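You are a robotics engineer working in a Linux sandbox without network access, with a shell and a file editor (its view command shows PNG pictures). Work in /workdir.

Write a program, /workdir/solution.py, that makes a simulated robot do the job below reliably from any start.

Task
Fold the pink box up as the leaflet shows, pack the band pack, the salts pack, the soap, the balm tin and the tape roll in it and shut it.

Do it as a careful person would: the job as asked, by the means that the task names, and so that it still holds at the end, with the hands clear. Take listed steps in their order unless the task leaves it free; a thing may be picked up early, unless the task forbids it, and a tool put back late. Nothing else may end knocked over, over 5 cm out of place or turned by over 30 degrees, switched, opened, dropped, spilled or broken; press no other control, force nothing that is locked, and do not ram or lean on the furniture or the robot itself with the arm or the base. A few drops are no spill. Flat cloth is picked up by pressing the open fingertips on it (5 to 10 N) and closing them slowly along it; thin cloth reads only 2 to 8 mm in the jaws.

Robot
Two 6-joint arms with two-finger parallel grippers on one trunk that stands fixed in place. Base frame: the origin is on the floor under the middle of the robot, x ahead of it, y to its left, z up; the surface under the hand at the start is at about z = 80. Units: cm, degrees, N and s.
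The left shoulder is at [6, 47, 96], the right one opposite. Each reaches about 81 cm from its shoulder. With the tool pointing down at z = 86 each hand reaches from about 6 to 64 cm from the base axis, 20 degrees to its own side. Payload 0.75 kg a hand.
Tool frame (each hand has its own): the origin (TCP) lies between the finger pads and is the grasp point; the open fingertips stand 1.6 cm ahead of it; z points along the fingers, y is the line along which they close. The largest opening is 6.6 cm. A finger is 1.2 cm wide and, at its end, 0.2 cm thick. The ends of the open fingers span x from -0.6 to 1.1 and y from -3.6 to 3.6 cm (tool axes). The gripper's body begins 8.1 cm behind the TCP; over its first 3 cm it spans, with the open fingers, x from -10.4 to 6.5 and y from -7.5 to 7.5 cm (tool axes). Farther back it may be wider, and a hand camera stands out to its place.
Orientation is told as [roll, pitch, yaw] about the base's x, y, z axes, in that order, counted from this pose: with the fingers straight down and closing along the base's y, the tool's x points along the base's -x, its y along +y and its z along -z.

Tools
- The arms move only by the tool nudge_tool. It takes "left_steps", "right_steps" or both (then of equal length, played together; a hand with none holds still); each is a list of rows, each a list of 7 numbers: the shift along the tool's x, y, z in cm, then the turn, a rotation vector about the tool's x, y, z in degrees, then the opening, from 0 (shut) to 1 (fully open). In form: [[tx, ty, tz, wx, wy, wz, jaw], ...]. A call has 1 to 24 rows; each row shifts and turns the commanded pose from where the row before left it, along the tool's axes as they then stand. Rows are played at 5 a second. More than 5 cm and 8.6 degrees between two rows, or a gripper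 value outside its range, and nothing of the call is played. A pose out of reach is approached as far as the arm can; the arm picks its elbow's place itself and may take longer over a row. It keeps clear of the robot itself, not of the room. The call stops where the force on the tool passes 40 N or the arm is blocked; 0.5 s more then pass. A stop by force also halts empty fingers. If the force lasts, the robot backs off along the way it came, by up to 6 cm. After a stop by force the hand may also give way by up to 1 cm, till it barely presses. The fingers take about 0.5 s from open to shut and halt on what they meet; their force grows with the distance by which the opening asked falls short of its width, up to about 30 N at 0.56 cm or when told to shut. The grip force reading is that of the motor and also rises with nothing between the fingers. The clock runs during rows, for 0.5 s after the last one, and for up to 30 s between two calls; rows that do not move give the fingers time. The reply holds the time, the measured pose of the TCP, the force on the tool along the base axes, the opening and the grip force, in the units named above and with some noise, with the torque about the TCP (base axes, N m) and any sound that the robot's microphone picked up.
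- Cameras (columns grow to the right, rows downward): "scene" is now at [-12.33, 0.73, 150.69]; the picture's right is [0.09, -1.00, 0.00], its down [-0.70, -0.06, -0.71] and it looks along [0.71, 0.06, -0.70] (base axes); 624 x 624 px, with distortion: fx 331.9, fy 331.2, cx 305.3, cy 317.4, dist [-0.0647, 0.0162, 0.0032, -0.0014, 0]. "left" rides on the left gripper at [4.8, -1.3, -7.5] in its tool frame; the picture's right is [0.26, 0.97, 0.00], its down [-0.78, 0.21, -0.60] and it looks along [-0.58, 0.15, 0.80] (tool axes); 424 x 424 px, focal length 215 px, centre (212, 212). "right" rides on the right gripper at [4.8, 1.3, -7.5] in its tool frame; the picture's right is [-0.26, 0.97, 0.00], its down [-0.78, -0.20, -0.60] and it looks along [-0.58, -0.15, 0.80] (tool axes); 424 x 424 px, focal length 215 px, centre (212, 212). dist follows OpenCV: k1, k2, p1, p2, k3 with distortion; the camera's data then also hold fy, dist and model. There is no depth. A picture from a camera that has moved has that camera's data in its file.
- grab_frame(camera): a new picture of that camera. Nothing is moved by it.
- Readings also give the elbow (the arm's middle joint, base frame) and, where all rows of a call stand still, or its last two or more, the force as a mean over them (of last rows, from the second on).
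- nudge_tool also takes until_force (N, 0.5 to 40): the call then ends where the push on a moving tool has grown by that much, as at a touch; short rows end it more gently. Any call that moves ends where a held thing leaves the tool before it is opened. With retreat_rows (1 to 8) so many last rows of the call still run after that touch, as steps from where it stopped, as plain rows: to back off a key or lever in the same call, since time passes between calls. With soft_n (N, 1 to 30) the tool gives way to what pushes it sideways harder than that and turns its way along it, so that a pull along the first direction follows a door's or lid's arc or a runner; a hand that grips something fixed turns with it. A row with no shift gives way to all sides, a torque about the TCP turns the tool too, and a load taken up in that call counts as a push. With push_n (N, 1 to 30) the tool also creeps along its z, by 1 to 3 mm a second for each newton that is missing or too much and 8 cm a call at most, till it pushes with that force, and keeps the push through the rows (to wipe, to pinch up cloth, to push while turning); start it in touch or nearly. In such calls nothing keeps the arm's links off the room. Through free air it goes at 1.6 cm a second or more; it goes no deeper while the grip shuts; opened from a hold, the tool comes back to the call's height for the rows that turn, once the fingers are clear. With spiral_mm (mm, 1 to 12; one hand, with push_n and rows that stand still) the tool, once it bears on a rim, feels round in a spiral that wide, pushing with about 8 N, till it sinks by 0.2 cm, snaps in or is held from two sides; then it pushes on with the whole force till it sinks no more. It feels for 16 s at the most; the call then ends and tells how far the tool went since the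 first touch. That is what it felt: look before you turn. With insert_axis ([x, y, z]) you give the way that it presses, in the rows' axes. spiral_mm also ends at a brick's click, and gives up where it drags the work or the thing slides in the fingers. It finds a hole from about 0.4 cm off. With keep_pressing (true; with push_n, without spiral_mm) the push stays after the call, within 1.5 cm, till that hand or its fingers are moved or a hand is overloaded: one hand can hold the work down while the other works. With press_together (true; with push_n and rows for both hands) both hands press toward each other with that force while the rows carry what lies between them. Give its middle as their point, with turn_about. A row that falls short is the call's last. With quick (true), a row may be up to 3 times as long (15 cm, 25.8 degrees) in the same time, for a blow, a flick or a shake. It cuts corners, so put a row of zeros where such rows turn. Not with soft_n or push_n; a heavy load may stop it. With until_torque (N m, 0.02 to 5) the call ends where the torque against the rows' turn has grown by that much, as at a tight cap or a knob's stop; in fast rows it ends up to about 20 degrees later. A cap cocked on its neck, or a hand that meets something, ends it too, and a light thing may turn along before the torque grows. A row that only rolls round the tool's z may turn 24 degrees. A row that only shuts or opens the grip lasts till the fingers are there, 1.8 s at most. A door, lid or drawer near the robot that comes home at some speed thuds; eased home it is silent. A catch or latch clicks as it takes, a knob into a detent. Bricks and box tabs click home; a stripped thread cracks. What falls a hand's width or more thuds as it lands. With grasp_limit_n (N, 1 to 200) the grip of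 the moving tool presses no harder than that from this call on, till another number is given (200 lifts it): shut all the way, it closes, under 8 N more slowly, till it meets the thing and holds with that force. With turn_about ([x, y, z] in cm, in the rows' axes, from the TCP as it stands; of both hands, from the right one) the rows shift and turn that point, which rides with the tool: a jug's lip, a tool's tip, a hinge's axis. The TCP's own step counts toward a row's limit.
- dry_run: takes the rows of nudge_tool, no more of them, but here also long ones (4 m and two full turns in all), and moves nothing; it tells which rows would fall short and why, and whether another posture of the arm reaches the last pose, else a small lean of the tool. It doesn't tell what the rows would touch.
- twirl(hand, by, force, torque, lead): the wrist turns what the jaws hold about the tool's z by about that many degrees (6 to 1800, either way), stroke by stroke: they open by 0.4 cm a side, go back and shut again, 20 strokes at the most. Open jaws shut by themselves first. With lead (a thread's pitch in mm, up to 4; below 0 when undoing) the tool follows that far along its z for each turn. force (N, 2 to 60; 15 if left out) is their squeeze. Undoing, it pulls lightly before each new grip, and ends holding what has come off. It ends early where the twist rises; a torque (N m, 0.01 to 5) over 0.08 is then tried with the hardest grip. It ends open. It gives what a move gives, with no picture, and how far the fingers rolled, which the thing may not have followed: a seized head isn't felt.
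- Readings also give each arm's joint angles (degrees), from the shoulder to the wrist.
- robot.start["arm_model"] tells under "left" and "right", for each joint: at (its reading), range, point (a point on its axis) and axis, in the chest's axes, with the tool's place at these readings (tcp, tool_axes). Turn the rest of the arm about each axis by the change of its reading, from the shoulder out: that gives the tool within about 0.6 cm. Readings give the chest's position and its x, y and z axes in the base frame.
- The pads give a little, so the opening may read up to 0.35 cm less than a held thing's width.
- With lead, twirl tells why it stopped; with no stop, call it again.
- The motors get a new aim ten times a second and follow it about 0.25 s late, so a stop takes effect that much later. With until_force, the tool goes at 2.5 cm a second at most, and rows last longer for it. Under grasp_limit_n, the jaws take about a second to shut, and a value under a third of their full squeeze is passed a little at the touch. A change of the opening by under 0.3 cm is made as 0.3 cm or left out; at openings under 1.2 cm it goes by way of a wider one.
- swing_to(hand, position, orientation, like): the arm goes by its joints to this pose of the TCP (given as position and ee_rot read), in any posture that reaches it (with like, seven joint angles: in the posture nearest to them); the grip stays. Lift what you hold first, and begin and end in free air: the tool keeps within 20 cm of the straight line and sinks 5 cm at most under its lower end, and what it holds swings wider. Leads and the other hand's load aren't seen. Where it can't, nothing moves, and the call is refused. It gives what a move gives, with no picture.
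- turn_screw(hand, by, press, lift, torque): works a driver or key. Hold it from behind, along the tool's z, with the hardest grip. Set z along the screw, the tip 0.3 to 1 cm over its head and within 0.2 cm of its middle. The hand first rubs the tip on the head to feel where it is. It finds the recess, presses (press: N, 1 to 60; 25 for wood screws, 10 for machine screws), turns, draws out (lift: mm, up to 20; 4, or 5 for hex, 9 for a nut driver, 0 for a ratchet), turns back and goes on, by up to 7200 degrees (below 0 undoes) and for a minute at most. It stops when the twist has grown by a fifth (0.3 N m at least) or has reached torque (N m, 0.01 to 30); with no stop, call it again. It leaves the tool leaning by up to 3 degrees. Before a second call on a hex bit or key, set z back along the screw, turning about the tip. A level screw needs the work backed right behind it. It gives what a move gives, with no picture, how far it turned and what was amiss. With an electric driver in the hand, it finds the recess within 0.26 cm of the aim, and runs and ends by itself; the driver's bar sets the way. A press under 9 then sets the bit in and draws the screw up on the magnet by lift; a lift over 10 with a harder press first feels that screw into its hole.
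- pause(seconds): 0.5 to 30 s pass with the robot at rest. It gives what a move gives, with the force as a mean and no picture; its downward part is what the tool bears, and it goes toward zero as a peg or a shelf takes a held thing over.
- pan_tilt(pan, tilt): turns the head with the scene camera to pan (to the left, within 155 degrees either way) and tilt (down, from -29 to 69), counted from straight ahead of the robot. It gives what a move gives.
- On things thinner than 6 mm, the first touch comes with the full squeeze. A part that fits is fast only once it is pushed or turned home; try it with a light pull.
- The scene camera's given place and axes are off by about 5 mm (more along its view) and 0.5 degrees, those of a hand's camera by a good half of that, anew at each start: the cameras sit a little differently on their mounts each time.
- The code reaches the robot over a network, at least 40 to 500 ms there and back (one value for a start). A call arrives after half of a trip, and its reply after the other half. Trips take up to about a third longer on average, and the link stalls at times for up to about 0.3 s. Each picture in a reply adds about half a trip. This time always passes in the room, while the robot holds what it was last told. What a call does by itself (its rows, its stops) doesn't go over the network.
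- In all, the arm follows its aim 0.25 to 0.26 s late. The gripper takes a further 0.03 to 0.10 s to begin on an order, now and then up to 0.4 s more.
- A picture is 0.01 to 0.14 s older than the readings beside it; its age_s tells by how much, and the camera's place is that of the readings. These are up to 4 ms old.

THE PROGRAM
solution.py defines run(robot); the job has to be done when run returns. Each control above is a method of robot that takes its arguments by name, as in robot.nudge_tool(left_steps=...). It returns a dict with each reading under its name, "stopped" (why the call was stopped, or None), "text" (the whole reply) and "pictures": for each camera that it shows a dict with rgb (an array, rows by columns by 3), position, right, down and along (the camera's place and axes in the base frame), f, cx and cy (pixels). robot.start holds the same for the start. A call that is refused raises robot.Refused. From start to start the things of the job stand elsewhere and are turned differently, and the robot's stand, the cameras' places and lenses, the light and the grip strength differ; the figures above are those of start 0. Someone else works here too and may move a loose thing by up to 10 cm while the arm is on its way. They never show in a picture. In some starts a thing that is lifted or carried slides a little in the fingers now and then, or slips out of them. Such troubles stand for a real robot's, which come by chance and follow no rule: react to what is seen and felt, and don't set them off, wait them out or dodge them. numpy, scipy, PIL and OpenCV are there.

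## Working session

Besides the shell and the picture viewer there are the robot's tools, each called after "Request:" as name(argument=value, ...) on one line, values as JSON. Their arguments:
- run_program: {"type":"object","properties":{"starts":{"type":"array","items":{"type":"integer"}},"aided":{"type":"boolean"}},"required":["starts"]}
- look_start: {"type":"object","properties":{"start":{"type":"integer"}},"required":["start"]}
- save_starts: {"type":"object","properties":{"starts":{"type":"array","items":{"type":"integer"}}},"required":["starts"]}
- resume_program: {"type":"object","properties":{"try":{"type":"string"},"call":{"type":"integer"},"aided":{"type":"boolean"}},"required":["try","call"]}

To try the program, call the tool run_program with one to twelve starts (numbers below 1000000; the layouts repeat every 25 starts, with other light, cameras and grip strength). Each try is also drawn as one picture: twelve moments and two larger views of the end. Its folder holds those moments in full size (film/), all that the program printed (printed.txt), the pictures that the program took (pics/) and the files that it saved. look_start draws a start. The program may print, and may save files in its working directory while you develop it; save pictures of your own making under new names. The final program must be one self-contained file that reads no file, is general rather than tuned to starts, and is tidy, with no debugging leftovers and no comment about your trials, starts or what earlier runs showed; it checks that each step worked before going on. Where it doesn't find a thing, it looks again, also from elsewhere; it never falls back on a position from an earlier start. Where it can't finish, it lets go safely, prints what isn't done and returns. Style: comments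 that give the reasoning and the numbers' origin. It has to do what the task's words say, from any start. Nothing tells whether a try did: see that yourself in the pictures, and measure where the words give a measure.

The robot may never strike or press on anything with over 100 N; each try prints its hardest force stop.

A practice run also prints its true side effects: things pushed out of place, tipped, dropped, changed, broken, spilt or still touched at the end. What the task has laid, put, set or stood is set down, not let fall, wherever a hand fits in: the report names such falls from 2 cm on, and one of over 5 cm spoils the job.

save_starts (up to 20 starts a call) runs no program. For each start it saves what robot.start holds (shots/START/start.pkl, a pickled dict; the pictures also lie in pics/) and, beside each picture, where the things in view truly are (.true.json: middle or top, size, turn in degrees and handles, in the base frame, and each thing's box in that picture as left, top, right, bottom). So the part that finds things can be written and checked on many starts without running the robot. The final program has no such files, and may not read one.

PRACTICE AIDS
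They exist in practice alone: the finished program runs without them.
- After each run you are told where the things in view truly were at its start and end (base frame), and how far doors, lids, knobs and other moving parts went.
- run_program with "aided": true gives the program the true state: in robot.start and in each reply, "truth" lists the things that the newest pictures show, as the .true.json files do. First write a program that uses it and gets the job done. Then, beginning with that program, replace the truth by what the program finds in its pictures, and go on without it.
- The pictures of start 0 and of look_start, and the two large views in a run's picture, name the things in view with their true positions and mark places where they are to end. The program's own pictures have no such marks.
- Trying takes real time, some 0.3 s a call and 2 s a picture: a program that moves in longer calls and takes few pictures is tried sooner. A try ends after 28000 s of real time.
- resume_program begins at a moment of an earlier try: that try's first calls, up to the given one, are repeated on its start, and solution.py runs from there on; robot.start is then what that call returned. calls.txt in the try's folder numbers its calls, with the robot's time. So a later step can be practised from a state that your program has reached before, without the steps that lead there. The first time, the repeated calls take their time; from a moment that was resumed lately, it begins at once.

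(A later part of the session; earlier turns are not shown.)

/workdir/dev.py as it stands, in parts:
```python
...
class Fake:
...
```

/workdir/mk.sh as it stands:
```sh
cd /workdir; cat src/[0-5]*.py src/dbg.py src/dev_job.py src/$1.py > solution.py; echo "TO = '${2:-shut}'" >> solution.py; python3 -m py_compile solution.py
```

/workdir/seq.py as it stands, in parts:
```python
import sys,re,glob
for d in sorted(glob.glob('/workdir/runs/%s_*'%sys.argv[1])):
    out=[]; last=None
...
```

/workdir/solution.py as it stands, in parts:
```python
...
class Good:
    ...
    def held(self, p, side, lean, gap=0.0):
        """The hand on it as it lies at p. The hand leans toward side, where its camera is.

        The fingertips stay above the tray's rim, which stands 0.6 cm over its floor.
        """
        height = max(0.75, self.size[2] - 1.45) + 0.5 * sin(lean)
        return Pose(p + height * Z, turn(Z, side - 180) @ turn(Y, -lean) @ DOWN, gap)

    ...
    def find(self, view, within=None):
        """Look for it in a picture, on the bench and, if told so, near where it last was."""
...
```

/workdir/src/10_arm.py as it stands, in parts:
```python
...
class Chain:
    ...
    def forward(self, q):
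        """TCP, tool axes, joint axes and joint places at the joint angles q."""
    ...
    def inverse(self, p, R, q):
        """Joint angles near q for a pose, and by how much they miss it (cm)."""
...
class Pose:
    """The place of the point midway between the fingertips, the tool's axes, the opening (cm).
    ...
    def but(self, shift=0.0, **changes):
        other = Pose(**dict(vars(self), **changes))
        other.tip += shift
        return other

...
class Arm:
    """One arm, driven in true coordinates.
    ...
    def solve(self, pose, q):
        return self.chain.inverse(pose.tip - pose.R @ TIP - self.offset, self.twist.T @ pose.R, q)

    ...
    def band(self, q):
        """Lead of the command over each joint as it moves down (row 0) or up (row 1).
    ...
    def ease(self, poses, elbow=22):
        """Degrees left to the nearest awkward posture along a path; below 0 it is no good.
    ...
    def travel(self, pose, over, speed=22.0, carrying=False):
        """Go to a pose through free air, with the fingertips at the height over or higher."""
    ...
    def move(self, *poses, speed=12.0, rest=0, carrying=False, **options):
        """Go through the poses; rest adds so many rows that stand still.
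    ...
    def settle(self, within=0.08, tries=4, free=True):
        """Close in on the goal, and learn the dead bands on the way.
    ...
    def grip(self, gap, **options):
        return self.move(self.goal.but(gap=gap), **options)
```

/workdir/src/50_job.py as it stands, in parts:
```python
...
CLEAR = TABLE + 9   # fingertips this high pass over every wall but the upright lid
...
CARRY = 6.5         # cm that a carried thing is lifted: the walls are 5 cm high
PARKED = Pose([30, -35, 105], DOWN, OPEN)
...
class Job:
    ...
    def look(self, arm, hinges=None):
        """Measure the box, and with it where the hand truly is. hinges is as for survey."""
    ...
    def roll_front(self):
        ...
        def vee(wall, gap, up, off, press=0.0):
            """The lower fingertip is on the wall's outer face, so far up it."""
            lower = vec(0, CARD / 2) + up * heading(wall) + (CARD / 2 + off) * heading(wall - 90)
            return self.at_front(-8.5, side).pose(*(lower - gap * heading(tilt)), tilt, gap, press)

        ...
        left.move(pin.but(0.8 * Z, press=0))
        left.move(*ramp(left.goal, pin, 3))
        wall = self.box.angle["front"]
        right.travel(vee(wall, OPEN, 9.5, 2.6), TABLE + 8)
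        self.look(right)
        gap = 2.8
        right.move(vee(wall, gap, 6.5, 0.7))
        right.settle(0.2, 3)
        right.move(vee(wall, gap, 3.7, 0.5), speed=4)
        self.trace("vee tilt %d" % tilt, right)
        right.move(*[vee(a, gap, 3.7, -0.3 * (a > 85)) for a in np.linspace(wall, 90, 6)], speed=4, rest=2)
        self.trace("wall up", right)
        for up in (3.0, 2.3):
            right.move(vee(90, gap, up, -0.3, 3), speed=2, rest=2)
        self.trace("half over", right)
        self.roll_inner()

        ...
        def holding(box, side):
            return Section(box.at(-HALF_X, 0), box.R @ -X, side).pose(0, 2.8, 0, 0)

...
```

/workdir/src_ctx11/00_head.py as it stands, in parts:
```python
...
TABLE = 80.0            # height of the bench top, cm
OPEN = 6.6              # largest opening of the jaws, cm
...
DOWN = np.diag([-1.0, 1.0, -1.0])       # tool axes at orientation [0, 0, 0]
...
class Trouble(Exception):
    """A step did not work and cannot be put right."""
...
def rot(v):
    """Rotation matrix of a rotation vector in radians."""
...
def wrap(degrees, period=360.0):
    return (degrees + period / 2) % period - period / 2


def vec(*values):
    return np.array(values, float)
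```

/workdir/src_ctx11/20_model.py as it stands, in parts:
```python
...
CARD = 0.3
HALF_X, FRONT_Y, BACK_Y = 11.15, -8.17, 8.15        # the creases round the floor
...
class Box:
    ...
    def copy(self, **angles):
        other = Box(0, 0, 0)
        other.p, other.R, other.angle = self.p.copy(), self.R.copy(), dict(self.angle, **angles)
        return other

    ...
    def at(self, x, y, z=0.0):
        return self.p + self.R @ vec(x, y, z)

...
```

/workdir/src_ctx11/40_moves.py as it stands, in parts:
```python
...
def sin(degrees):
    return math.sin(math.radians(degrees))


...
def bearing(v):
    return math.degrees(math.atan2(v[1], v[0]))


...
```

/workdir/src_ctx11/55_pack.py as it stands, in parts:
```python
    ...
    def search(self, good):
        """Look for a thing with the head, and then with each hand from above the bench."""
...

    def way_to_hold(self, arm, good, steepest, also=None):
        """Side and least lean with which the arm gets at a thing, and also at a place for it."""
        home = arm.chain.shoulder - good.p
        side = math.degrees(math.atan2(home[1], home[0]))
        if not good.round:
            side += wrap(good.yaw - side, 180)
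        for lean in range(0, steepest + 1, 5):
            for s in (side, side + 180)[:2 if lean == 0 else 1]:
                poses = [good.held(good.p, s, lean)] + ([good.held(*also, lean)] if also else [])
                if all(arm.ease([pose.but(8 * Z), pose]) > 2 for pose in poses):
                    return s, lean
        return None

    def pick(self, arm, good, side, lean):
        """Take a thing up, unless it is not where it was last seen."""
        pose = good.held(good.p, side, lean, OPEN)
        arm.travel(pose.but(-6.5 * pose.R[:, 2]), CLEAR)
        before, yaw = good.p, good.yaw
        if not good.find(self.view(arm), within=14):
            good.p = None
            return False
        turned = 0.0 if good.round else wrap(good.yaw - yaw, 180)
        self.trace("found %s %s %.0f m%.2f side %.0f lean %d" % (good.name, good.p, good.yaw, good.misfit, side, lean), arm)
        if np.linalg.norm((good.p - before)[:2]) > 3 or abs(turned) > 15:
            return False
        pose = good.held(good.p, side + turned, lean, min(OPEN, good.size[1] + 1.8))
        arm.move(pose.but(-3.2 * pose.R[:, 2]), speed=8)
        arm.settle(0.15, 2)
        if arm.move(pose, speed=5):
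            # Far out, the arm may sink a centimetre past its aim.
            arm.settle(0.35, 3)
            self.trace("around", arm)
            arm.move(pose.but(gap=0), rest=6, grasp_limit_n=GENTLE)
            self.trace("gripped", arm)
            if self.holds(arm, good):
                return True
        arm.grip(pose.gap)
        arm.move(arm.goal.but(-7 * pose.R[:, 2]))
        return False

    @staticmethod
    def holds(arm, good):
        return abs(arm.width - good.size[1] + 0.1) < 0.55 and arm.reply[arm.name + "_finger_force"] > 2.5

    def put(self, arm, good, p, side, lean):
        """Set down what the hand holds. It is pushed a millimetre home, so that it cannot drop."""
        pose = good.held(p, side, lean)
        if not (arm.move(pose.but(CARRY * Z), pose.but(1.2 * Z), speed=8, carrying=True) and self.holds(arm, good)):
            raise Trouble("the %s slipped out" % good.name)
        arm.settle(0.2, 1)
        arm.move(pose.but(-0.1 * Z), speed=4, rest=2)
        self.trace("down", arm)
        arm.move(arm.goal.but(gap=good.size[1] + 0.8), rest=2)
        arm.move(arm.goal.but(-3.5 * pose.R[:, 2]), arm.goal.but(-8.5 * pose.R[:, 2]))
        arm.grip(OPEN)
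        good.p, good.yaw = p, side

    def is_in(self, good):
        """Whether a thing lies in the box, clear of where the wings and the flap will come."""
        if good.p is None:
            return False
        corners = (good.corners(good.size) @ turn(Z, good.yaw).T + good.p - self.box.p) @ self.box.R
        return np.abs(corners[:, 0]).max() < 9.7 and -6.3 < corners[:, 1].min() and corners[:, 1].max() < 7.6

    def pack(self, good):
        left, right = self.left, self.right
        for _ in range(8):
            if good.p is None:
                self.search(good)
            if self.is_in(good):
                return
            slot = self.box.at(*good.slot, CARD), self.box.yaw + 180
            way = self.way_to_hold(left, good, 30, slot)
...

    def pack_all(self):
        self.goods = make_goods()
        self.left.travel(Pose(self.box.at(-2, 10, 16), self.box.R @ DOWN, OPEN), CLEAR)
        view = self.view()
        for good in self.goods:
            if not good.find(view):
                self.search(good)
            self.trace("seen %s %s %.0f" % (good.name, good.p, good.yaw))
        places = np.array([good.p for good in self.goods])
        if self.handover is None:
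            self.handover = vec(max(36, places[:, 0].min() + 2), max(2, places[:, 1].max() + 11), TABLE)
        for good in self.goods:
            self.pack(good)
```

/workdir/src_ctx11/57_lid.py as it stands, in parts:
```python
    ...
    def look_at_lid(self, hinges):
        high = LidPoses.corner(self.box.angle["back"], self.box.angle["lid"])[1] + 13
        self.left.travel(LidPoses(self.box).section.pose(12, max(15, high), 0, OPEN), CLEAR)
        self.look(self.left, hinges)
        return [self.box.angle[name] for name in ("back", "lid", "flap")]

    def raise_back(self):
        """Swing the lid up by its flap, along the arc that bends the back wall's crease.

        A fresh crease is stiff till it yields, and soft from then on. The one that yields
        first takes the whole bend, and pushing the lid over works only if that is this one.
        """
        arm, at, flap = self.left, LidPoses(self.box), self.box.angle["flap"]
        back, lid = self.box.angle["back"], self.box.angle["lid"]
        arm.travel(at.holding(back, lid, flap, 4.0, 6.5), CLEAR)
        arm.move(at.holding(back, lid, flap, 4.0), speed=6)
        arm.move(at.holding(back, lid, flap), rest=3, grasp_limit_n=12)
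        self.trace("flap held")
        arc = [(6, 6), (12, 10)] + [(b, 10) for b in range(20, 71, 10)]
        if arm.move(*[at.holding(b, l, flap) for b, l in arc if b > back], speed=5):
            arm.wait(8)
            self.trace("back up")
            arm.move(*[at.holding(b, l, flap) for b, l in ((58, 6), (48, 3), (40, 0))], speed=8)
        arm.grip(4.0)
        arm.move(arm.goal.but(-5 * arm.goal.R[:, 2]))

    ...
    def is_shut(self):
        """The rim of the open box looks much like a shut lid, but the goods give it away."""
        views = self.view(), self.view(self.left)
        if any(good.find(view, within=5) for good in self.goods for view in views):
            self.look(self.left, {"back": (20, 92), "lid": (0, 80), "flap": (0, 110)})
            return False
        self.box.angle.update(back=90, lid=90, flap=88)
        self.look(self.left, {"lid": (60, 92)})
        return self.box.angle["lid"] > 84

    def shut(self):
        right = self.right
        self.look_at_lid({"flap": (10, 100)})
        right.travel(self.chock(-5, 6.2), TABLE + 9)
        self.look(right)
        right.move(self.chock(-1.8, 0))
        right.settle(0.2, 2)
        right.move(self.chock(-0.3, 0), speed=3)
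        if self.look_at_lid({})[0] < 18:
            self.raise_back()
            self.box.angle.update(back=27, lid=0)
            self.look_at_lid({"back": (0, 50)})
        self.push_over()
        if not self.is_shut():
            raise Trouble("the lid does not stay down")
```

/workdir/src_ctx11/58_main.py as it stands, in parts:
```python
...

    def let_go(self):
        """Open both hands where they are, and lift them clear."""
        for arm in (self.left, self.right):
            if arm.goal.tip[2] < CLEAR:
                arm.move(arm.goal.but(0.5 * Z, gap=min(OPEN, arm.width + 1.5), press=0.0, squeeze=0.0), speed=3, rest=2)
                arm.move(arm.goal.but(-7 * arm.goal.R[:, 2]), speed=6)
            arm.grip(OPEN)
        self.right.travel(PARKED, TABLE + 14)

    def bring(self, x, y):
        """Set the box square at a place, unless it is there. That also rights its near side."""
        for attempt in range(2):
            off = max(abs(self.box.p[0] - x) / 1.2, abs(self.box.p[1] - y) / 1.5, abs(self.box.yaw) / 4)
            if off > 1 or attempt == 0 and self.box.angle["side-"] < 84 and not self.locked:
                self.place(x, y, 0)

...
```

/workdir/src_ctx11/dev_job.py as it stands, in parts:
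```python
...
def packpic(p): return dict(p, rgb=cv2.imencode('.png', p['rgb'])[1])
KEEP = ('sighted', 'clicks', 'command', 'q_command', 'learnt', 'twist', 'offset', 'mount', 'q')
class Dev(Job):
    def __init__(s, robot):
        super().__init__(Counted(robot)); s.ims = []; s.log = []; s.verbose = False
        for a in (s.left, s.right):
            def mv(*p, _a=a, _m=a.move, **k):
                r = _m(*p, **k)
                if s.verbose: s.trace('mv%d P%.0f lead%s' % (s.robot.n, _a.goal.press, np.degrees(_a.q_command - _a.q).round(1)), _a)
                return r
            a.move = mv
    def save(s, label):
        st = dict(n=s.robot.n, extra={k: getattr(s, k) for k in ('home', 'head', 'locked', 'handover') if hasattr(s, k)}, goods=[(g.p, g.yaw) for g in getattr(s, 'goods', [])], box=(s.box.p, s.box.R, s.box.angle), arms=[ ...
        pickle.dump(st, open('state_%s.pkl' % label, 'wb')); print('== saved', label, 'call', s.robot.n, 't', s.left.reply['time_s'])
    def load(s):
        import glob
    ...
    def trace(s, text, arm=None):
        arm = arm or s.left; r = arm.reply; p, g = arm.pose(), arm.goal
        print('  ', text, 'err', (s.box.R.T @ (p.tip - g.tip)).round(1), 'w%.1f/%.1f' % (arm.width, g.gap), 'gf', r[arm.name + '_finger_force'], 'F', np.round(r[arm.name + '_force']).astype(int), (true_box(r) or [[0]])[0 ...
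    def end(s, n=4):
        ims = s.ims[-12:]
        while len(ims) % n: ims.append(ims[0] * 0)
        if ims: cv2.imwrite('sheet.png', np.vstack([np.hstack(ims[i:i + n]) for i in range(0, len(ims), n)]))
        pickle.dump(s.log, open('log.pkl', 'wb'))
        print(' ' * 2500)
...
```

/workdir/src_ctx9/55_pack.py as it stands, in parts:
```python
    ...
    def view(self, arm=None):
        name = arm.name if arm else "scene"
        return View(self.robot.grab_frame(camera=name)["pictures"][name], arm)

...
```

```bash
cd /workdir && python3 - <<'E'
p='src/55_pack.py'; s=open(p).read()
old=s[s.index("    def way_to_hold(self"):s.index("    def pick(self")]
new='''    @staticmethod
    def way_to_hold(arm, good, place, steepest, skew):
        """Side and least lean with which the arm gets at a thing, and also at a place for it.

        The hand may be turned toward the shoulder by skew; the jaws then turn the thing square.
        """
        home = bearing(arm.chain.shoulder - good.p)
        off = 0.0 if good.round else wrap(good.yaw - home, 180)
        side = home + off - np.clip(off, -skew, skew)
        for lean in range(0, steepest + 1, 5):
            for s in (side, side + 180)[:2 if lean == 0 else 1]:
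                poses = good.held(good.p, s, lean), good.held(*place, lean)
                if all(arm.ease([pose.but(3 * Z), pose], elbow=33) > 0 for pose in poses):
                    return s, lean
        return None

'''
s=s.replace(old,new)
old=s[s.index("    def put(self"):s.index("    def is_in(self")]
new='''    def put(self, arm, good, p, side, lean):
        """Set down what the hand holds. It is pushed a millimetre home, so that it cannot drop."""
        pose = good.held(p, side, lean)
        if not (arm.move(pose.but(CARRY * Z), pose.but(1.2 * Z), speed=8, carrying=True) and self.holds(arm, good)):
            raise Trouble("the %s slipped out" % good.name)
        arm.settle(0.2, 1, free=False)
        arm.move(pose.but(-0.1 * Z), speed=4, rest=2)
        self.trace("down", arm)
        arm.move(arm.goal.but(gap=good.size[1] + 0.8), rest=2)
        arm.move(arm.goal.but(-3.5 * pose.R[:, 2]), arm.goal.but(-8.5 * pose.R[:, 2]))
        arm.grip(OPEN)
        good.p, good.yaw = p, side

'''
s=s.replace(old,new)
s=s.replace("arm.settle(0.35, 3)","arm.settle(0.35, 3, free=False)")
old=s[s.index("    def pack(self"):s.index("    def pack_all(self")]
new='''    def stow(self, good, lean):
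        """Carry what the left hand holds to its slot."""
        arm = self.left
        # A flatter hand would meet the near wall, so the thing may come down on an edge first.
        upright = min(lean, 25 if good.slot[0] < -5 else 30)

        def slot():
            return self.box.at(*good.slot, CARD + good.size[0] / 2 * sin(lean - upright)), self.box.yaw + 180

        arm.travel(good.held(*slot(), upright).but((CARRY + 2) * Z), TABLE + CARRY + 1, 18, True)
        self.look(arm)
        self.put(arm, good, *slot(), upright)
        if not good.find(self.view(arm), within=4):
            good.p = None
        self.trace("packed %s %s" % (self.is_in(good), good.p is not None and (good.p - self.box.p) @ self.box.R))

    def pack(self, good):
        """What the left hand cannot reach, the right one brings to the bench before the box."""
        left, right = self.left, self.right
        for _ in range(8):
            if good.p is None:
                self.search(good)
            if self.is_in(good):
                return
            slot, spot = (self.box.at(*good.slot, CARD), self.box.yaw + 180), (self.handover, -110.0)
            choices = [(left, slot, 30, 0), (right, spot, 35, 0), (left, slot, 40, 22), (right, spot, 45, 22)]
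            if self.handover[1] > self.box.at(0, FRONT_Y)[1] - 6:
                del choices[1]      # there is little room between the tray and the box
            for arm, *choice in choices:
                way = self.way_to_hold(arm, good, *choice)
                if way:
                    break
            else:
                raise Trouble("the %s is out of reach" % good.name)
            if arm is left:
                if self.pick(left, good, *way):
                    self.stow(good, way[1])
                continue
            left.travel(Pose(self.box.at(-2, 6, 16), self.box.R @ DOWN, OPEN), CLEAR)
            if self.pick(right, good, *way):
                right.travel(good.held(*spot, way[1]).but(CARRY * Z), TABLE + CARRY, 18, True)
                self.put(right, good, *spot, way[1])
            right.travel(PARKED, TABLE + 14)
        raise Trouble("the %s could not be packed" % good.name)

'''
s=s.replace(old,new)
s=s.replace('''            self.handover = vec(max(36, places[:, 0].min() + 2), max(2, places[:, 1].max() + 11), TABLE)''','''            # The tray ends within 7 cm of the goods' middles.
            y = min(max(2, places[:, 1].max() + 11), self.box.at(0, FRONT_Y)[1] - 5)
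            self.handover = vec(max(36, places[:, 0].min() + 2), y, TABLE)''')
open(p,'w').write(s)
E
sed -n 1,200p src/30_vision.py
```

```text
# ---------------------------------------------------------------- pictures

def sample(image, uv):
    """Bilinear lookup at pixel coordinates of any shape."""
    flat = np.ascontiguousarray(uv, np.float32).reshape(-1, uv.shape[-2], 2)
    out = cv2.remap(image, flat, None, cv2.INTER_LINEAR, borderMode=cv2.BORDER_REPLICATE)
    return out.reshape(uv.shape[:-1] + image.shape[2:])


def disc(radius):
    return cv2.getStructuringElement(cv2.MORPH_ELLIPSE, (2 * radius + 1,) * 2)


class View:
    """A picture with the best guess of where its camera truly was."""

    def __init__(self, picture, arm=None):
        self.arm, self.rgb = arm, np.asarray(picture["rgb"])
        self.f = vec(picture["f"], picture.get("fy", picture["f"]))
        self.centre = vec(picture["cx"], picture["cy"]) - 0.5
        self.dist = np.array(picture.get("dist", np.zeros(5)), float)
        self.p = np.array(picture["position"], float)
        self.R = orthonormal(np.array([picture[k] for k in ("right", "down", "along")]).T)
        self.pivot = self.p
        if arm:
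            self.read = arm.read_p, arm.read_R
            lever = self.p - arm.read_p + arm.read_R @ arm.mount
            self.pivot = arm.read_p + arm.offset
            self.p, self.R = self.pivot + arm.twist @ lever, arm.twist @ self.R
        self.given = self.p, self.R
        # Logarithms make the contrasts independent of exposure and colour cast.
        log = np.log(cv2.GaussianBlur(self.rgb.astype(np.float32), (0, 0), 0.8) + 12)
        self.log = log
        self.light = log.mean(2)
        self.pink = log[..., 0] + log[..., 2] - 2 * log[..., 1]
        # The robot is nearly black: broad dark patches may hide anything.
        bright = np.percentile(self.rgb.max(2), 90)
        dark = (cv2.blur(self.rgb.max(2), (3, 3)) < 0.42 * bright) & (self.pink < 0.22)
        self.dark = cv2.morphologyEx(dark.astype(np.uint8), cv2.MORPH_OPEN, disc(3))
        self.hidden = cv2.dilate(self.dark, disc(4))
        if arm:
            pose = arm.pose()
            for s in (-1, 1):
                tip = pose.tip + pose.R @ vec(0, s * pose.gap / 2, -0.2)
                cv2.circle(self.hidden, tuple(int(v) for v in self.project(tip)), 16, 1, -1)

    def depth(self, points):
        return (points - self.p) @ self.R[:, 2]

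    def project(self, points):
        c = (points - self.p) @ self.R
        xy = np.clip(c[..., :2] / np.maximum(c[..., 2:], 1e-3), -2, 2)
        if self.dist.any():
            k1, k2, p1, p2, k3 = self.dist
            x, y = xy[..., 0], xy[..., 1]
            r2 = x * x + y * y
            k = 1 + r2 * (k1 + r2 * (k2 + r2 * k3))
            xy = np.stack([x * k + 2 * p1 * x * y + p2 * (r2 + 2 * x * x),
                           y * k + 2 * p2 * x * y + p1 * (r2 + 2 * y * y)], -1)
        return xy * self.f + self.centre

    def rays(self, uv):
        K = np.array([[self.f[0], 0, self.centre[0]], [0, self.f[1], self.centre[1]], [0, 0, 1]])
        xy = cv2.undistortPoints(np.array(uv, float).reshape(-1, 1, 2), K, self.dist)[:, 0]
        return np.c_[xy, np.ones(len(xy))] @ self.R.T

    def inside(self, uv, margin=3):
        return ((uv > margin) & (uv < vec(*self.light.shape[::-1]) - 1 - margin)).all(-1)

    def shift(self, spin, move):
        """Correct the camera's pose by a turn about its pivot and a shift."""
        R = rot(spin)
        self.p, self.R = self.pivot + move + R @ (self.p - self.pivot), R @ self.R
        self.pivot = self.pivot + move

    def correction(self):
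        """Turn and shift of the camera since the picture was taken."""
        p, R = self.given
        spin = self.R @ R.T
        return rotvec(spin), self.p - p - (np.eye(3) - spin.T) @ (self.p - self.pivot)

    def from_above(self, image, xs, ys, z):
        """The image laid on a level grid, and which cells it shows."""
        grid = np.stack([*np.meshgrid(xs, ys), np.full((len(ys), len(xs)), z)], -1)
        uv = self.project(grid)
        return sample(image, uv), self.inside(uv) & (self.depth(grid) > 2)


def find_mount(view):
    """The hand camera's offset on its mount, from where it sees the open fingertips.

    The outlines are those of the fingers in the left camera; the right one is its mirror.
    """
    arm = view.arm
    outlines = ([(104, 151.3), (139.2, 148.2), (137.3, 169.5), (118.3, 203.5)],
                [(277.5, 242.6), (271.5, 200.6), (279.6, 183.6), (312.6, 202.6)])
    light = view.light if arm.name == "left" else view.light[:, ::-1].copy()
    shifts = np.stack(np.meshgrid(*[np.arange(-16, 16.1, 0.5)] * 2), -1)
    across, targets = [], []
    for side, outline in zip((-1, 1), np.array(outlines)):
        score = 0.0
        for a, b in zip(outline[:-1], outline[1:]):
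            n = unit(vec(b[1] - a[1], a[0] - b[0]))
            uv = shifts[:, :, None] + np.linspace(a, b, 14)[2:-2]
            score = score + (sample(light, uv + n) - sample(light, uv - n)).mean(-1)
        uv = outline[1:3].mean(0) + shifts.reshape(-1, 2)[score.argmax()]
        if arm.name == "right":
            uv[0], side = light.shape[1] - 1 - uv[0], -side
        ray = unit(view.rays(uv)[0])
        pose = arm.pose()
        across.append(np.eye(3) - np.outer(ray, ray))
        targets.append(across[-1] @ (pose.tip + side * pose.gap / 2 * pose.R[:, 1] - view.p))
    move = np.linalg.lstsq(np.vstack(across), np.concatenate(targets), rcond=None)[0]
    return arm.mount + arm.pose().R.T @ move


def find_blank(view, box, yaws):
    """The box in a scene picture: its outline, as folded so far, is slid and turned over the pink."""
    cell = 0.5
    xs, ys = np.arange(-10, 110, cell), np.arange(-50, 100, cell)
    pink, seen = view.from_above(view.pink, xs, ys, TABLE)
    seen &= view.from_above(view.dark, xs, ys, TABLE)[0] == 0
    # The card reads about 0.35 and the bench about -0.15.
    vote = (np.clip((pink - 0.1) / 0.15, -1, 1) * seen).astype(np.float32)
    best, box = (-np.inf,), box.copy()
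    for yaw in yaws:
        shape, box.R = np.zeros((145, 145), np.uint8), turn(Z, yaw)
        for name, (R, t) in box.frames().items():
            rays = PANELS[name].outline @ R[:, :2].T + t - view.p
            corners = (view.p + rays * (TABLE - view.p[2]) / rays[:, 2:] - box.p)[:, :2] / cell + 72
            cv2.fillPoly(shape, [np.round(corners * 16).astype(np.int32)], 1, shift=4)
        template = 2.0 * shape - cv2.dilate(shape, disc(5))
        _, score, _, (i, j) = cv2.minMaxLoc(
            cv2.matchTemplate(vote, template.astype(np.float32), cv2.TM_CCORR))
        best = max(best, (score / np.abs(template).sum(), xs[i + 72], ys[j + 72], yaw))
    return box.moved(*best[1:])


# ---------------------------------------------------------------- fitting the model

def edge_samples():
    """Points along the panels' edges: panel, place, direction, normal, and the panel that hinges there."""
    rows, names = [], list(PANELS)
    for k, panel in enumerate(PANELS.values()):
        edges = [(k, *cut, 0) for cut in panel.cuts]
        if panel.parent:
            a, b, out = *panel.outline[:2], panel.out[:2]
            edges += [(k, a, b, -out, k), (names.index(panel.parent), a, b, out, k)]
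        for owner, a, b, n, hinge in edges:
            length = np.linalg.norm(b - a)
            count = round(length / (1.4 if length > 8 else 0.8)) if length > 1 else 0
            rows += [(owner, *(a + (b - a) * (i + 0.5) / count), *unit(b - a), *n, hinge)
                     for i in range(count)]
    return np.array(rows)


SAMPLES = edge_samples()


def lineage(name):
    return [] if name == "floor" else [name] + lineage(PANELS[name].parent)


MOVED_BY = np.array([[hinge in lineage(name) for hinge in HINGES] for name in PANELS])


def moved_by(hinges):
    return MOVED_BY[:, [HINGES.index(h) for h in hinges]].any(1)


def covered(points, owner, eye, frames):
    """Which points another panel hides from the eye."""
    out = np.zeros(len(points), bool)
    for k, (name, panel) in enumerate(PANELS.items()):
        R, t = frames[name]
        e, local = (eye - t) @ R, (points - t) @ R
        face = CARD if e[2] > CARD / 2 else 0.0
        behind = (face - local[:, 2]) * np.sign(e[2] - face) > 0.12
        f = (e[2] - face) / np.where(behind, e[2] - local[:, 2], 1.0)
        hit = e[:2] + f[:, None] * (local[:, :2] - e[:2])
        sides = np.roll(panel.hull, -1, 0) - panel.hull
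        d = hit[:, None] - panel.hull
        within = (sides[:, 0] * d[..., 1] - sides[:, 1] * d[..., 0]) / np.hypot(*sides.T)
        out |= behind & (within.min(1) > -0.05) & (owner != k)
    return out


class Edges:
    """The model's edges as one view should see them; only picks some of the panels."""

    def __init__(self, view, box, only=None):
        frames = box.frames()
        samples = SAMPLES if only is None else SAMPLES[only[SAMPLES[:, 0].astype(int)]]
        owner, hinge = samples[:, 0].astype(int), samples[:, 7].astype(int)
        Rs = np.array([frames[name][0] for name in PANELS])[owner]
        ts = np.array([frames[name][1] for name in PANELS])[owner]
        middle, along, out = (np.einsum("nij,nj->ni", Rs[:, :, :2], samples[:, k:k + 2]) for k in (1, 3, 5))
        # At a fold the outer faces run on a little, round the corner.
        angle = np.array([box.angle.get(name, 0.0) for name in PANELS])[hinge]
        middle += ts + CARD / 2 * (Rs[:, :, 2] + np.sin(np.radians(angle))[:, None] / 2 * out)
```

```bash
cd /workdir && python3 - <<'E'
p='src/57_lid.py'; s=open(p).read()
s=s.replace('''        first takes the whole bend, and pushing the lid over works only if that is this one.
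''','''        first takes the whole bend, and pushing the lid over works only if that is this one.
        An arc 2 mm too tight would buckle the lid's crease, while one too wide just lifts
        the box's back a little, and then the goods' weight decides for the right crease.
''')
s=s.replace('''        if arm.move(*[at.holding(b, l, flap) for b, l in arc if b > back], speed=5):''','''        path = [at.holding(b, l, flap).but(self.box.R @ vec(0, 1 - b / 70, np.interp(b, (0, 20, 70), (0, 1.1, 0.6))))
                for b, l in [(back, lid)] + arc if b >= back]
        if arm.move(*path, speed=5):''')
s=s.replace('''            arm.move(*[at.holding(b, l, flap) for b, l in ((58, 6), (48, 3), (40, 0))], speed=8)''','''            arm.move(*[at.holding(b, l, flap).but(0.4 * Z) for b, l in ((58, 6), (48, 3), (40, 0))], speed=8)''')
s=s.replace('''{"back": (20, 92), "lid": (0, 80), "flap": (0, 110)}''','''{"back": (0, 92), "lid": (0, 90), "flap": (0, 110)}''')
s=s.replace('''            self.look_at_lid({"back": (0, 50)})
''','''            if self.look_at_lid({"back": (0, 50), "lid": (0, 50)})[0] < 12:
                raise Trouble("the back wall does not stay up")
''')
open(p,'w').write(s)

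p='src/50_job.py'; s=open(p).read()
s=s.replace('''        right.move(vee(wall, gap, 3.7, 0.5), speed=4)
        self.trace("vee tilt %d" % tilt, right)
        right.move(*[vee(a, gap, 3.7, -0.3 * (a > 85)) for a in np.linspace(wall, 90, 6)], speed=4, rest=2)
''','''        push = [vee(a, gap, 3.7, -0.3 * (a > 85)) for a in np.linspace(wall, 90, 6)]
        if not right.move(vee(wall, gap, 3.7, 0.5), *push, speed=4, rest=2):
            raise Trouble("the front wall would not come up")
''')
open(p,'w').write(s)

p='src/58_main.py'; s=open(p).read()
old=s[s.index("    def let_go(self"):s.index("    def bring(self")]
new='''    def let_go(self):
        """Open both hands where they are, and draw them clear."""
        for arm in (self.right, self.left):
            try:
                if arm.goal.tip[2] < TABLE + 22:
                    slack = arm.goal.but(0.5 * Z, gap=min(OPEN, arm.width + 1.5), press=0.0, squeeze=0.0)
                    arm.move(slack, speed=3, rest=2)
                    arm.move(slack.but(-7 * slack.R[:, 2]), speed=6)
                arm.grip(OPEN)
                if arm is self.right:
                    arm.travel(PARKED, TABLE + 14)
            except (Trouble, self.robot.Refused) as trouble:
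                print("Letting go: %s." % trouble)

'''
s=s.replace(old,new)
open(p,'w').write(s)

p='src/dev_job.py'; s=open(p).read()
s=s.replace("s.log = []; s.verbose = False","s.log = []; s.moves = []; s.verbose = False")
s=s.replace('''                r = _m(*p, **k)
''','''                q0, was = _a.q, _a.adrift
                r = _m(*p, **k)
                s.moves.append(dict(arm=_a.name, n=s.robot.n, by=sys._getframe(1).f_code.co_name, qc=_a.q_command, q=_a.q, q0=q0, want=_a.solve(_a.goal, _a.q)[0], learnt=_a.learnt.copy(), band=_a.band(_a.q), press=_a.goal.press, k=k, ok=r, adrift=was or _a.adrift, err=_a.pose().tip - _a.goal.tip, F=_a.reply[_a.name + '_force']))
''')
s=s.replace('''            a.move = mv
''','''            a.move = mv
            def fc(_a=a, _f=a.find_command):
                _a.errors = np.zeros((2, 6)); _f(); print('   sync', _a.name[0], np.degrees(np.mean(_a.errors, 0)).round(1), (np.degrees(_a.errors[0] - _a.errors[1]) / 2).round(1))
            a.find_command = fc
''')
s=s.replace("pickle.dump(s.log, open('log.pkl', 'wb'))","pickle.dump(s.log, open('log.pkl', 'wb')); pickle.dump(s.moves, open('moves.pkl', 'wb'))")
s=s.replace("KEEP = ('sighted',","import sys\nKEEP = ('adrift', 'sighted',")
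open(p,'w').write(s)
E
cat > t_sim.py <<'E'
# kinematic smoke test of Arm with a fake robot with dead bands
exec(open('dev.py').read())
st=pickle.load(open('shots/0/start.pkl','rb'))
class Sim:
    def __init__(s):
        s.start=st; s.a={n:Arm(Fake(st),n) for n in('left','right')}; s.q={n:a.q.copy() for n,a in s.a.items()}
        s.c={n:a.chain.forward(a.q+np.radians([.2,-1.2,.4,.3,-.3,.2]))[:2] for n,a in s.a.items()}; s.n=0
    def nudge_tool(s,**k):
        r=dict(st,stopped=None,text='')
        for n,a in s.a.items():
            for row in k.get(n+'_steps',[]):
                assert np.linalg.norm(row[:3])<=5 and np.linalg.norm(row[3:6])<=8.6
                p,R=s.c[n]; s.c[n]=p+R@row[:3],R@rot(np.radians(row[3:6])); qc,m=a.chain.inverse(*s.c[n],s.q[n]); b=a.band(s.q[n]); s.n+=1
                s.q[n]=qc-np.clip(qc-s.q[n],*b)
            p,R=a.chain.forward(s.q[n])[:2]; r[n+'_position']=p; r[n+'_ee_rot']=Rotation.from_matrix(R@DOWN).as_euler('xyz',degrees=True); r[n+'_joint angles']=np.insert(np.degrees(s.q[n]),2,0)
        return r
S=Sim(); R=Arm(S,'right')
for pose,over in ((PARKED,100),(Pose([36.6,1.3,81],DOWN,3),90),(PARKED,96)):
    R.travel(pose,over); print(S.n,R.pose().tip-R.goal.tip,np.degrees(R.errors))
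E
python3 t_sim.py; sh mk.sh x20
```

```text
13 [ 0.02 -0.01 -0.04] [[-0.22  1.15 -0.38 -0.27  0.3  -0.21]
 [-0.2   1.2  -0.4  -0.3   0.3  -0.2 ]]
33 [ 0.01 -0.    0.02] [[-0.22  1.15 -0.38 -0.27  0.3  -0.21]
 [-0.2   1.2  -0.4  -0.3   0.3  -0.2 ]]
56 [ 0.01 -0.01 -0.03] [[-0.22  1.15 -0.38 -0.27  0.3  -0.21]
 [-0.2   1.2  -0.4  -0.3   0.3  -0.2 ]]
```

Request:
run_program(starts=[104,106,107,108,109,110,112,113,118,121,123,124], aided=true)

```text
start 104: the program ran to its end; ended at 1819 s after 953 calls; force stops 2, the hardest at 56 N; side effects: none; picture: runs/079_start104/film.png
truly, at the start (base frame, cm): pink box middle [51.1, 28.3, 80.1], turned -13.0 degrees; band pack middle [52.9, 1.3, 81.5], turned -87.0 degrees; pink box inside top [51.1, 28.5, 80.3], turned -13.0 degrees; salts pack middle [45.5, 1.4, 81.6], turned -94.0 degrees; soap middle [38.2, 1.3, 81.3], turned -88.0 degrees; balm tin middle [49.4, -8.6, 81.3], turned -90.0 degrees; tape roll middle [40.9, -8.6, 81.6], turned -90.0 degrees; pink box left front ear middle [35.4, 20.9, 80.1], turned to -0.0 degrees (shut 90.0, open 0.0); pink box left side middle [37.8, 31.3, 80.1], turned to 0.0 degrees (shut 90.0, open 0.0); pink box front wall middle [48.7, 17.9, 80.1], turned to -0.0 degrees (shut 90.0, open 0.0); pink box wall top middle [48.1, 15.2, 80.1], turned to -0.0 degrees (shut 90.0, open 0.0); pink box inner wall middle [47.5, 12.6, 80.1], turned to -0.0 degrees (shut 90.0, open 0.0); dark goods tray middle [45.4, -3.4, 80.5], turned -90.0 degrees; pink box left back ear middle [40.2, 41.6, 80.1], turned to 0.0 degrees (shut 90.0, open 0.0); pink box back wall middle [53.5, 38.7, 80.1], turned to -0.0 degrees (shut 90.0, open 0.0); pink box right front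 ear middle [62.0, 14.8, 80.1], turned to -0.0 degrees (shut 90.0, open 0.0)
truly, at the end (base frame, cm): pink box middle [42.0, 20.1, 80.1], turned 1.0 degrees; band pack middle [37.0, 22.7, 81.4], turned 0.0 degrees; pink box inside top [42.0, 20.2, 80.3], turned 1.0 degrees; salts pack middle [35.5, 17.6, 81.5], turned 1.0 degrees; soap middle [45.7, 23.1, 81.2], turned 1.0 degrees; balm tin middle [42.0, 17.5, 81.2], turned -37.0 degrees; tape roll middle [48.2, 17.5, 81.5], turned -35.0 degrees; pink box lid flap middle [41.4, 47.1, 90.1], turned to 56.6 degrees (shut 90.0, open 0.0); pink box left lid wing middle [31.3, 39.0, 87.3], turned to 103.2 degrees (shut 90.0, open 0.0); pink box lid middle [41.5, 39.6, 85.4], turned to -10.7 degrees (shut 90.0, open 0.0); pink box right lid wing middle [51.8, 39.4, 87.3], turned to 103.2 degrees (shut 90.0, open 0.0); pink box back wall middle [41.7, 30.3, 81.4], turned to 31.5 degrees (shut 90.0, open 0.0); pink box left back ear middle [33.5, 27.5, 82.5], turned to 94.6 degrees (shut 90.0, open 0.0); pink box right back ear middle [50.2, 27.8, 82.6], turned to 95.0 degrees (shut 90.0, open 0.0); pink box left side middle [30.9, 19.8, 82.6], turned to 91.1 degrees (shut 90.0, open 0.0); pink box right side middle [53.2, 20.3, 82.6], turned to 89.3 degrees (shut 90.0, open 0.0)
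truly, parts that move: pink box left front ear turns from 90 (shut) to 0 (open) degrees: -0 at the start, -50.1 to 129.1 on the way, 89.6 at the end; pink box left side turns from 90 (shut) to 0 (open) degrees: 0 at the start, 0 to 152.1 on the way, 91.1 at the end; pink box front wall turns from 90 (shut) to 0 (open) degrees: -0 at the start, -0.2 to 90.5 on the way, 89.4 at the end; pink box wall top turns from 90 (shut) to 0 (open) degrees: -0 at the start, -0.1 to 148 on the way, 91.4 at the end; pink box inner wall turns from 90 (shut) to 0 (open) degrees: -0 at the start, -1.1 to 100.3 on the way, 87.8 at the end; pink box left back ear turns from 90 (shut) to 0 (open) degrees: 0 at the start, -50 to 163.4 on the way, 94.6 at the end; pink box back wall turns from 90 (shut) to 0 (open) degrees: -0 at the start, -1 to 87.3 on the way, 31.5 at the end; pink box right front ear turns from 90 (shut) to 0 (open) degrees: -0 at the start, -54.9 to 144.7 on the way, 89.6 at the end

start 106: the program ran to its end; ended at 1703 s after 954 calls; force stops 3, the hardest at 49 N; side effects: none; picture: runs/079_start106/film.png
truly, at the start (base frame, cm): pink box middle [40.3, 20.1, 80.1], turned -32.0 degrees; band pack middle [30.2, -11.8, 81.5], turned -6.0 degrees; pink box inside top [40.4, 20.2, 80.3], turned -32.0 degrees; salts pack middle [28.8, -19.1, 81.6], turned -13.0 degrees; soap middle [27.7, -26.3, 81.3], turned -7.0 degrees; balm tin middle [39.3, -16.8, 81.3], turned -9.0 degrees; tape roll middle [37.9, -25.2, 81.6], turned -9.0 degrees; pink box wall top middle [33.1, 8.8, 80.1], turned to -0.0 degrees (shut 90.0, open 0.0); pink box front wall middle [34.6, 11.1, 80.1], turned to -0.0 degrees (shut 90.0, open 0.0); pink box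 inner wall middle [31.6, 6.5, 80.1], turned to -0.0 degrees (shut 90.0, open 0.0); dark goods tray middle [33.5, -19.9, 80.5], turned -9.0 degrees; clear key middle [53.1, -18.5, 85.9], slid to -0.0 (shut 0.0, open 0.2); start key middle [53.1, -14.5, 85.9], slid to -0.0 (shut 0.0, open 0.2); pink box right front ear middle [46.0, 3.7, 80.1], turned to -0.0 degrees (shut 90.0, open 0.0); add key middle [53.1, -10.5, 85.9], slid to -0.0 (shut 0.0, open 0.2); hold timer middle [52.5, -14.5, 82.9], turned -90.0 degrees
truly, at the end (base frame, cm): pink box middle [42.1, 18.2, 80.1], turned 1.0 degrees; band pack middle [37.2, 20.7, 81.4], turned -176.0 degrees; pink box inside top [42.1, 18.3, 80.3], turned 1.0 degrees; salts pack middle [35.9, 15.4, 81.5], turned -179.0 degrees; soap middle [46.0, 21.0, 81.2], turned 179.0 degrees; balm tin middle [42.6, 15.4, 81.2], turned 77.0 degrees; tape roll middle [48.0, 15.5, 81.5], turned 85.0 degrees; pink box lid flap middle [41.6, 45.0, 90.2], turned to 62.3 degrees (shut 90.0, open 0.0); pink box left lid wing middle [31.5, 37.1, 87.4], turned to 103.0 degrees (shut 90.0, open 0.0); pink box lid middle [41.7, 37.6, 85.5], turned to -12.3 degrees (shut 90.0, open 0.0); pink box right lid wing middle [52.1, 37.4, 87.4], turned to 101.6 degrees (shut 90.0, open 0.0); pink box back wall middle [41.9, 28.4, 81.5], turned to 32.9 degrees (shut 90.0, open 0.0); pink box left back ear middle [33.6, 25.7, 82.5], turned to 91.5 degrees (shut 90.0, open 0.0); pink box right back ear middle [50.4, 25.8, 82.6], turned to 97.0 degrees (shut 90.0, open 0.0); dark goods tray middle [33.5, -19.9, 80.5], turned -9.0 degrees; strap ring middle [49.7, -24.5, 80.2], turned 0.0 degrees
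truly, parts that move: pink box wall top turns from 90 (shut) to 0 (open) degrees: -0 at the start, -0 to 143.2 on the way, 91.7 at the end; pink box front wall turns from 90 (shut) to 0 (open) degrees: -0 at the start, -0.4 to 91.7 on the way, 89.4 at the end; pink box inner wall turns from 90 (shut) to 0 (open) degrees: -0 at the start, -1.4 to 109.2 on the way, 87.4 at the end; clear key slides from 0 (shut) to 2 (open) mm: -0 at the start, -0 to -0 on the way, -0 at the end; start key slides from 0 (shut) to 2 (open) mm: -0 at the start, -0 to -0 on the way, -0 at the end; pink box right front ear turns from 90 (shut) to 0 (open) degrees: -0 at the start, -30.6 to 142.4 on the way, 89.6 at the end; add key slides from 0 (shut) to 2 (open) mm: -0 at the start, -0 to -0 on the way, -0 at the end; pink box left front ear turns from 90 (shut) to 0 (open) degrees: -0 at the start, -48.6 to 149.5 on the way, 89.6 at the end

start 107: the program ran to its end; ended at 1703 s after 867 calls; force stops 0; side effects: none; picture: runs/079_start107/film.png
truly, at the start (base frame, cm): pink box middle [56.6, 33.2, 80.1], turned 8.0 degrees; band pack middle [53.5, 5.6, 81.5], turned -87.0 degrees; pink box inside top [56.5, 33.3, 80.3], turned 8.0 degrees; salts pack middle [46.1, 5.8, 81.6], turned -94.0 degrees; soap middle [38.8, 5.7, 81.3], turned -88.0 degrees; balm tin middle [50.0, -4.2, 81.3], turned -90.0 degrees; tape roll middle [41.5, -4.2, 81.6], turned -90.0 degrees; dark goods tray middle [46.0, 1.0, 80.5], turned -90.0 degrees; clear key middle [63.1, -8.5, 85.9], slid to -0.0 (shut 0.0, open 0.2); start key middle [63.1, -4.5, 85.9], slid to -0.0 (shut 0.0, open 0.2); pink box left side middle [43.1, 31.2, 80.1], turned to 0.0 degrees (shut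 90.0, open 0.0); add key middle [63.1, -0.5, 85.9], slid to -0.0 (shut 0.0, open 0.2); hold timer middle [62.5, -4.5, 82.9], turned -90.0 degrees; strap ring middle [59.7, -14.5, 80.2], turned 0.0 degrees; pink box left front ear middle [44.7, 20.5, 80.1], turned to -0.0 degrees (shut 90.0, open 0.0); pink box left back ear middle [41.6, 41.6, 80.1], turned to 0.0 degrees (shut 90.0, open 0.0)
truly, at the end (base frame, cm): pink box lid middle [40.1, 22.0, 85.6], turned to 88.4 degrees (shut 90.0, open 0.0); pink box wall top middle [39.6, 13.4, 85.0], turned to 94.2 degrees (shut 90.0, open 0.0); pink box lid flap middle [39.6, 14.3, 84.2], turned to 90.1 degrees (shut 90.0, open 0.0); pink box inner wall middle [39.6, 13.8, 82.6], turned to 84.9 degrees (shut 90.0, open 0.0); pink box front wall middle [39.6, 13.1, 82.6], turned to 89.4 degrees (shut 90.0, open 0.0); pink box left lid wing middle [29.8, 22.2, 83.8], turned to 103.0 degrees (shut 90.0, open 0.0); pink box left side middle [29.0, 22.0, 82.6], turned to 91.2 degrees (shut 90.0, open 0.0); pink box back wall middle [40.6, 29.5, 82.6], turned to 87.2 degrees (shut 90.0, open 0.0); pink box right side middle [51.2, 20.5, 82.6], turned to 89.8 degrees (shut 90.0, open 0.0); dark goods tray middle [46.0, 1.0, 80.5], turned -90.0 degrees; add key middle [63.1, -0.5, 85.9], slid to -0.0 (shut 0.0, open 0.2); start key middle [63.1, -4.5, 85.9], slid to -0.0 (shut 0.0, open 0.2); hold timer middle [62.5, -4.5, 82.9], turned -90.0 degrees; clear key middle [63.1, -8.5, 85.9], slid to -0.0 (shut 0.0, open 0.2)
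truly, parts that move: clear key slides from 0 (shut) to 2 (open) mm: -0 at the start, -0 to -0 on the way, -0 at the end; start key slides from 0 (shut) to 2 (open) mm: -0 at the start, -0 to -0 on the way, -0 at the end; pink box left side turns from 90 (shut) to 0 (open) degrees: 0 at the start, 0 to 150.2 on the way, 91.2 at the end; add key slides from 0 (shut) to 2 (open) mm: -0 at the start, -0 to -0 on the way, -0 at the end; pink box left front ear turns from 90 (shut) to 0 (open) degrees: -0 at the start, -42.7 to 129.9 on the way, 89.6 at the end; pink box left back ear turns from 90 (shut) to 0 (open) degrees: 0 at the start, -42.6 to 162.7 on the way, 90.4 at the end; pink box left lid wing turns from 90 (shut) to 0 (open) degrees: 0 at the start, 0 to 172 on the way, 103 at the end; pink box front wall turns from 90 (shut) to 0 (open) degrees: -0 at the start, -0.3 to 90.5 on the way, 89.4 at the end

start 108: the program ran to its end; ended at 1766 s after 819 calls; force stops 0; side effects: none; picture: runs/079_start108/film.png
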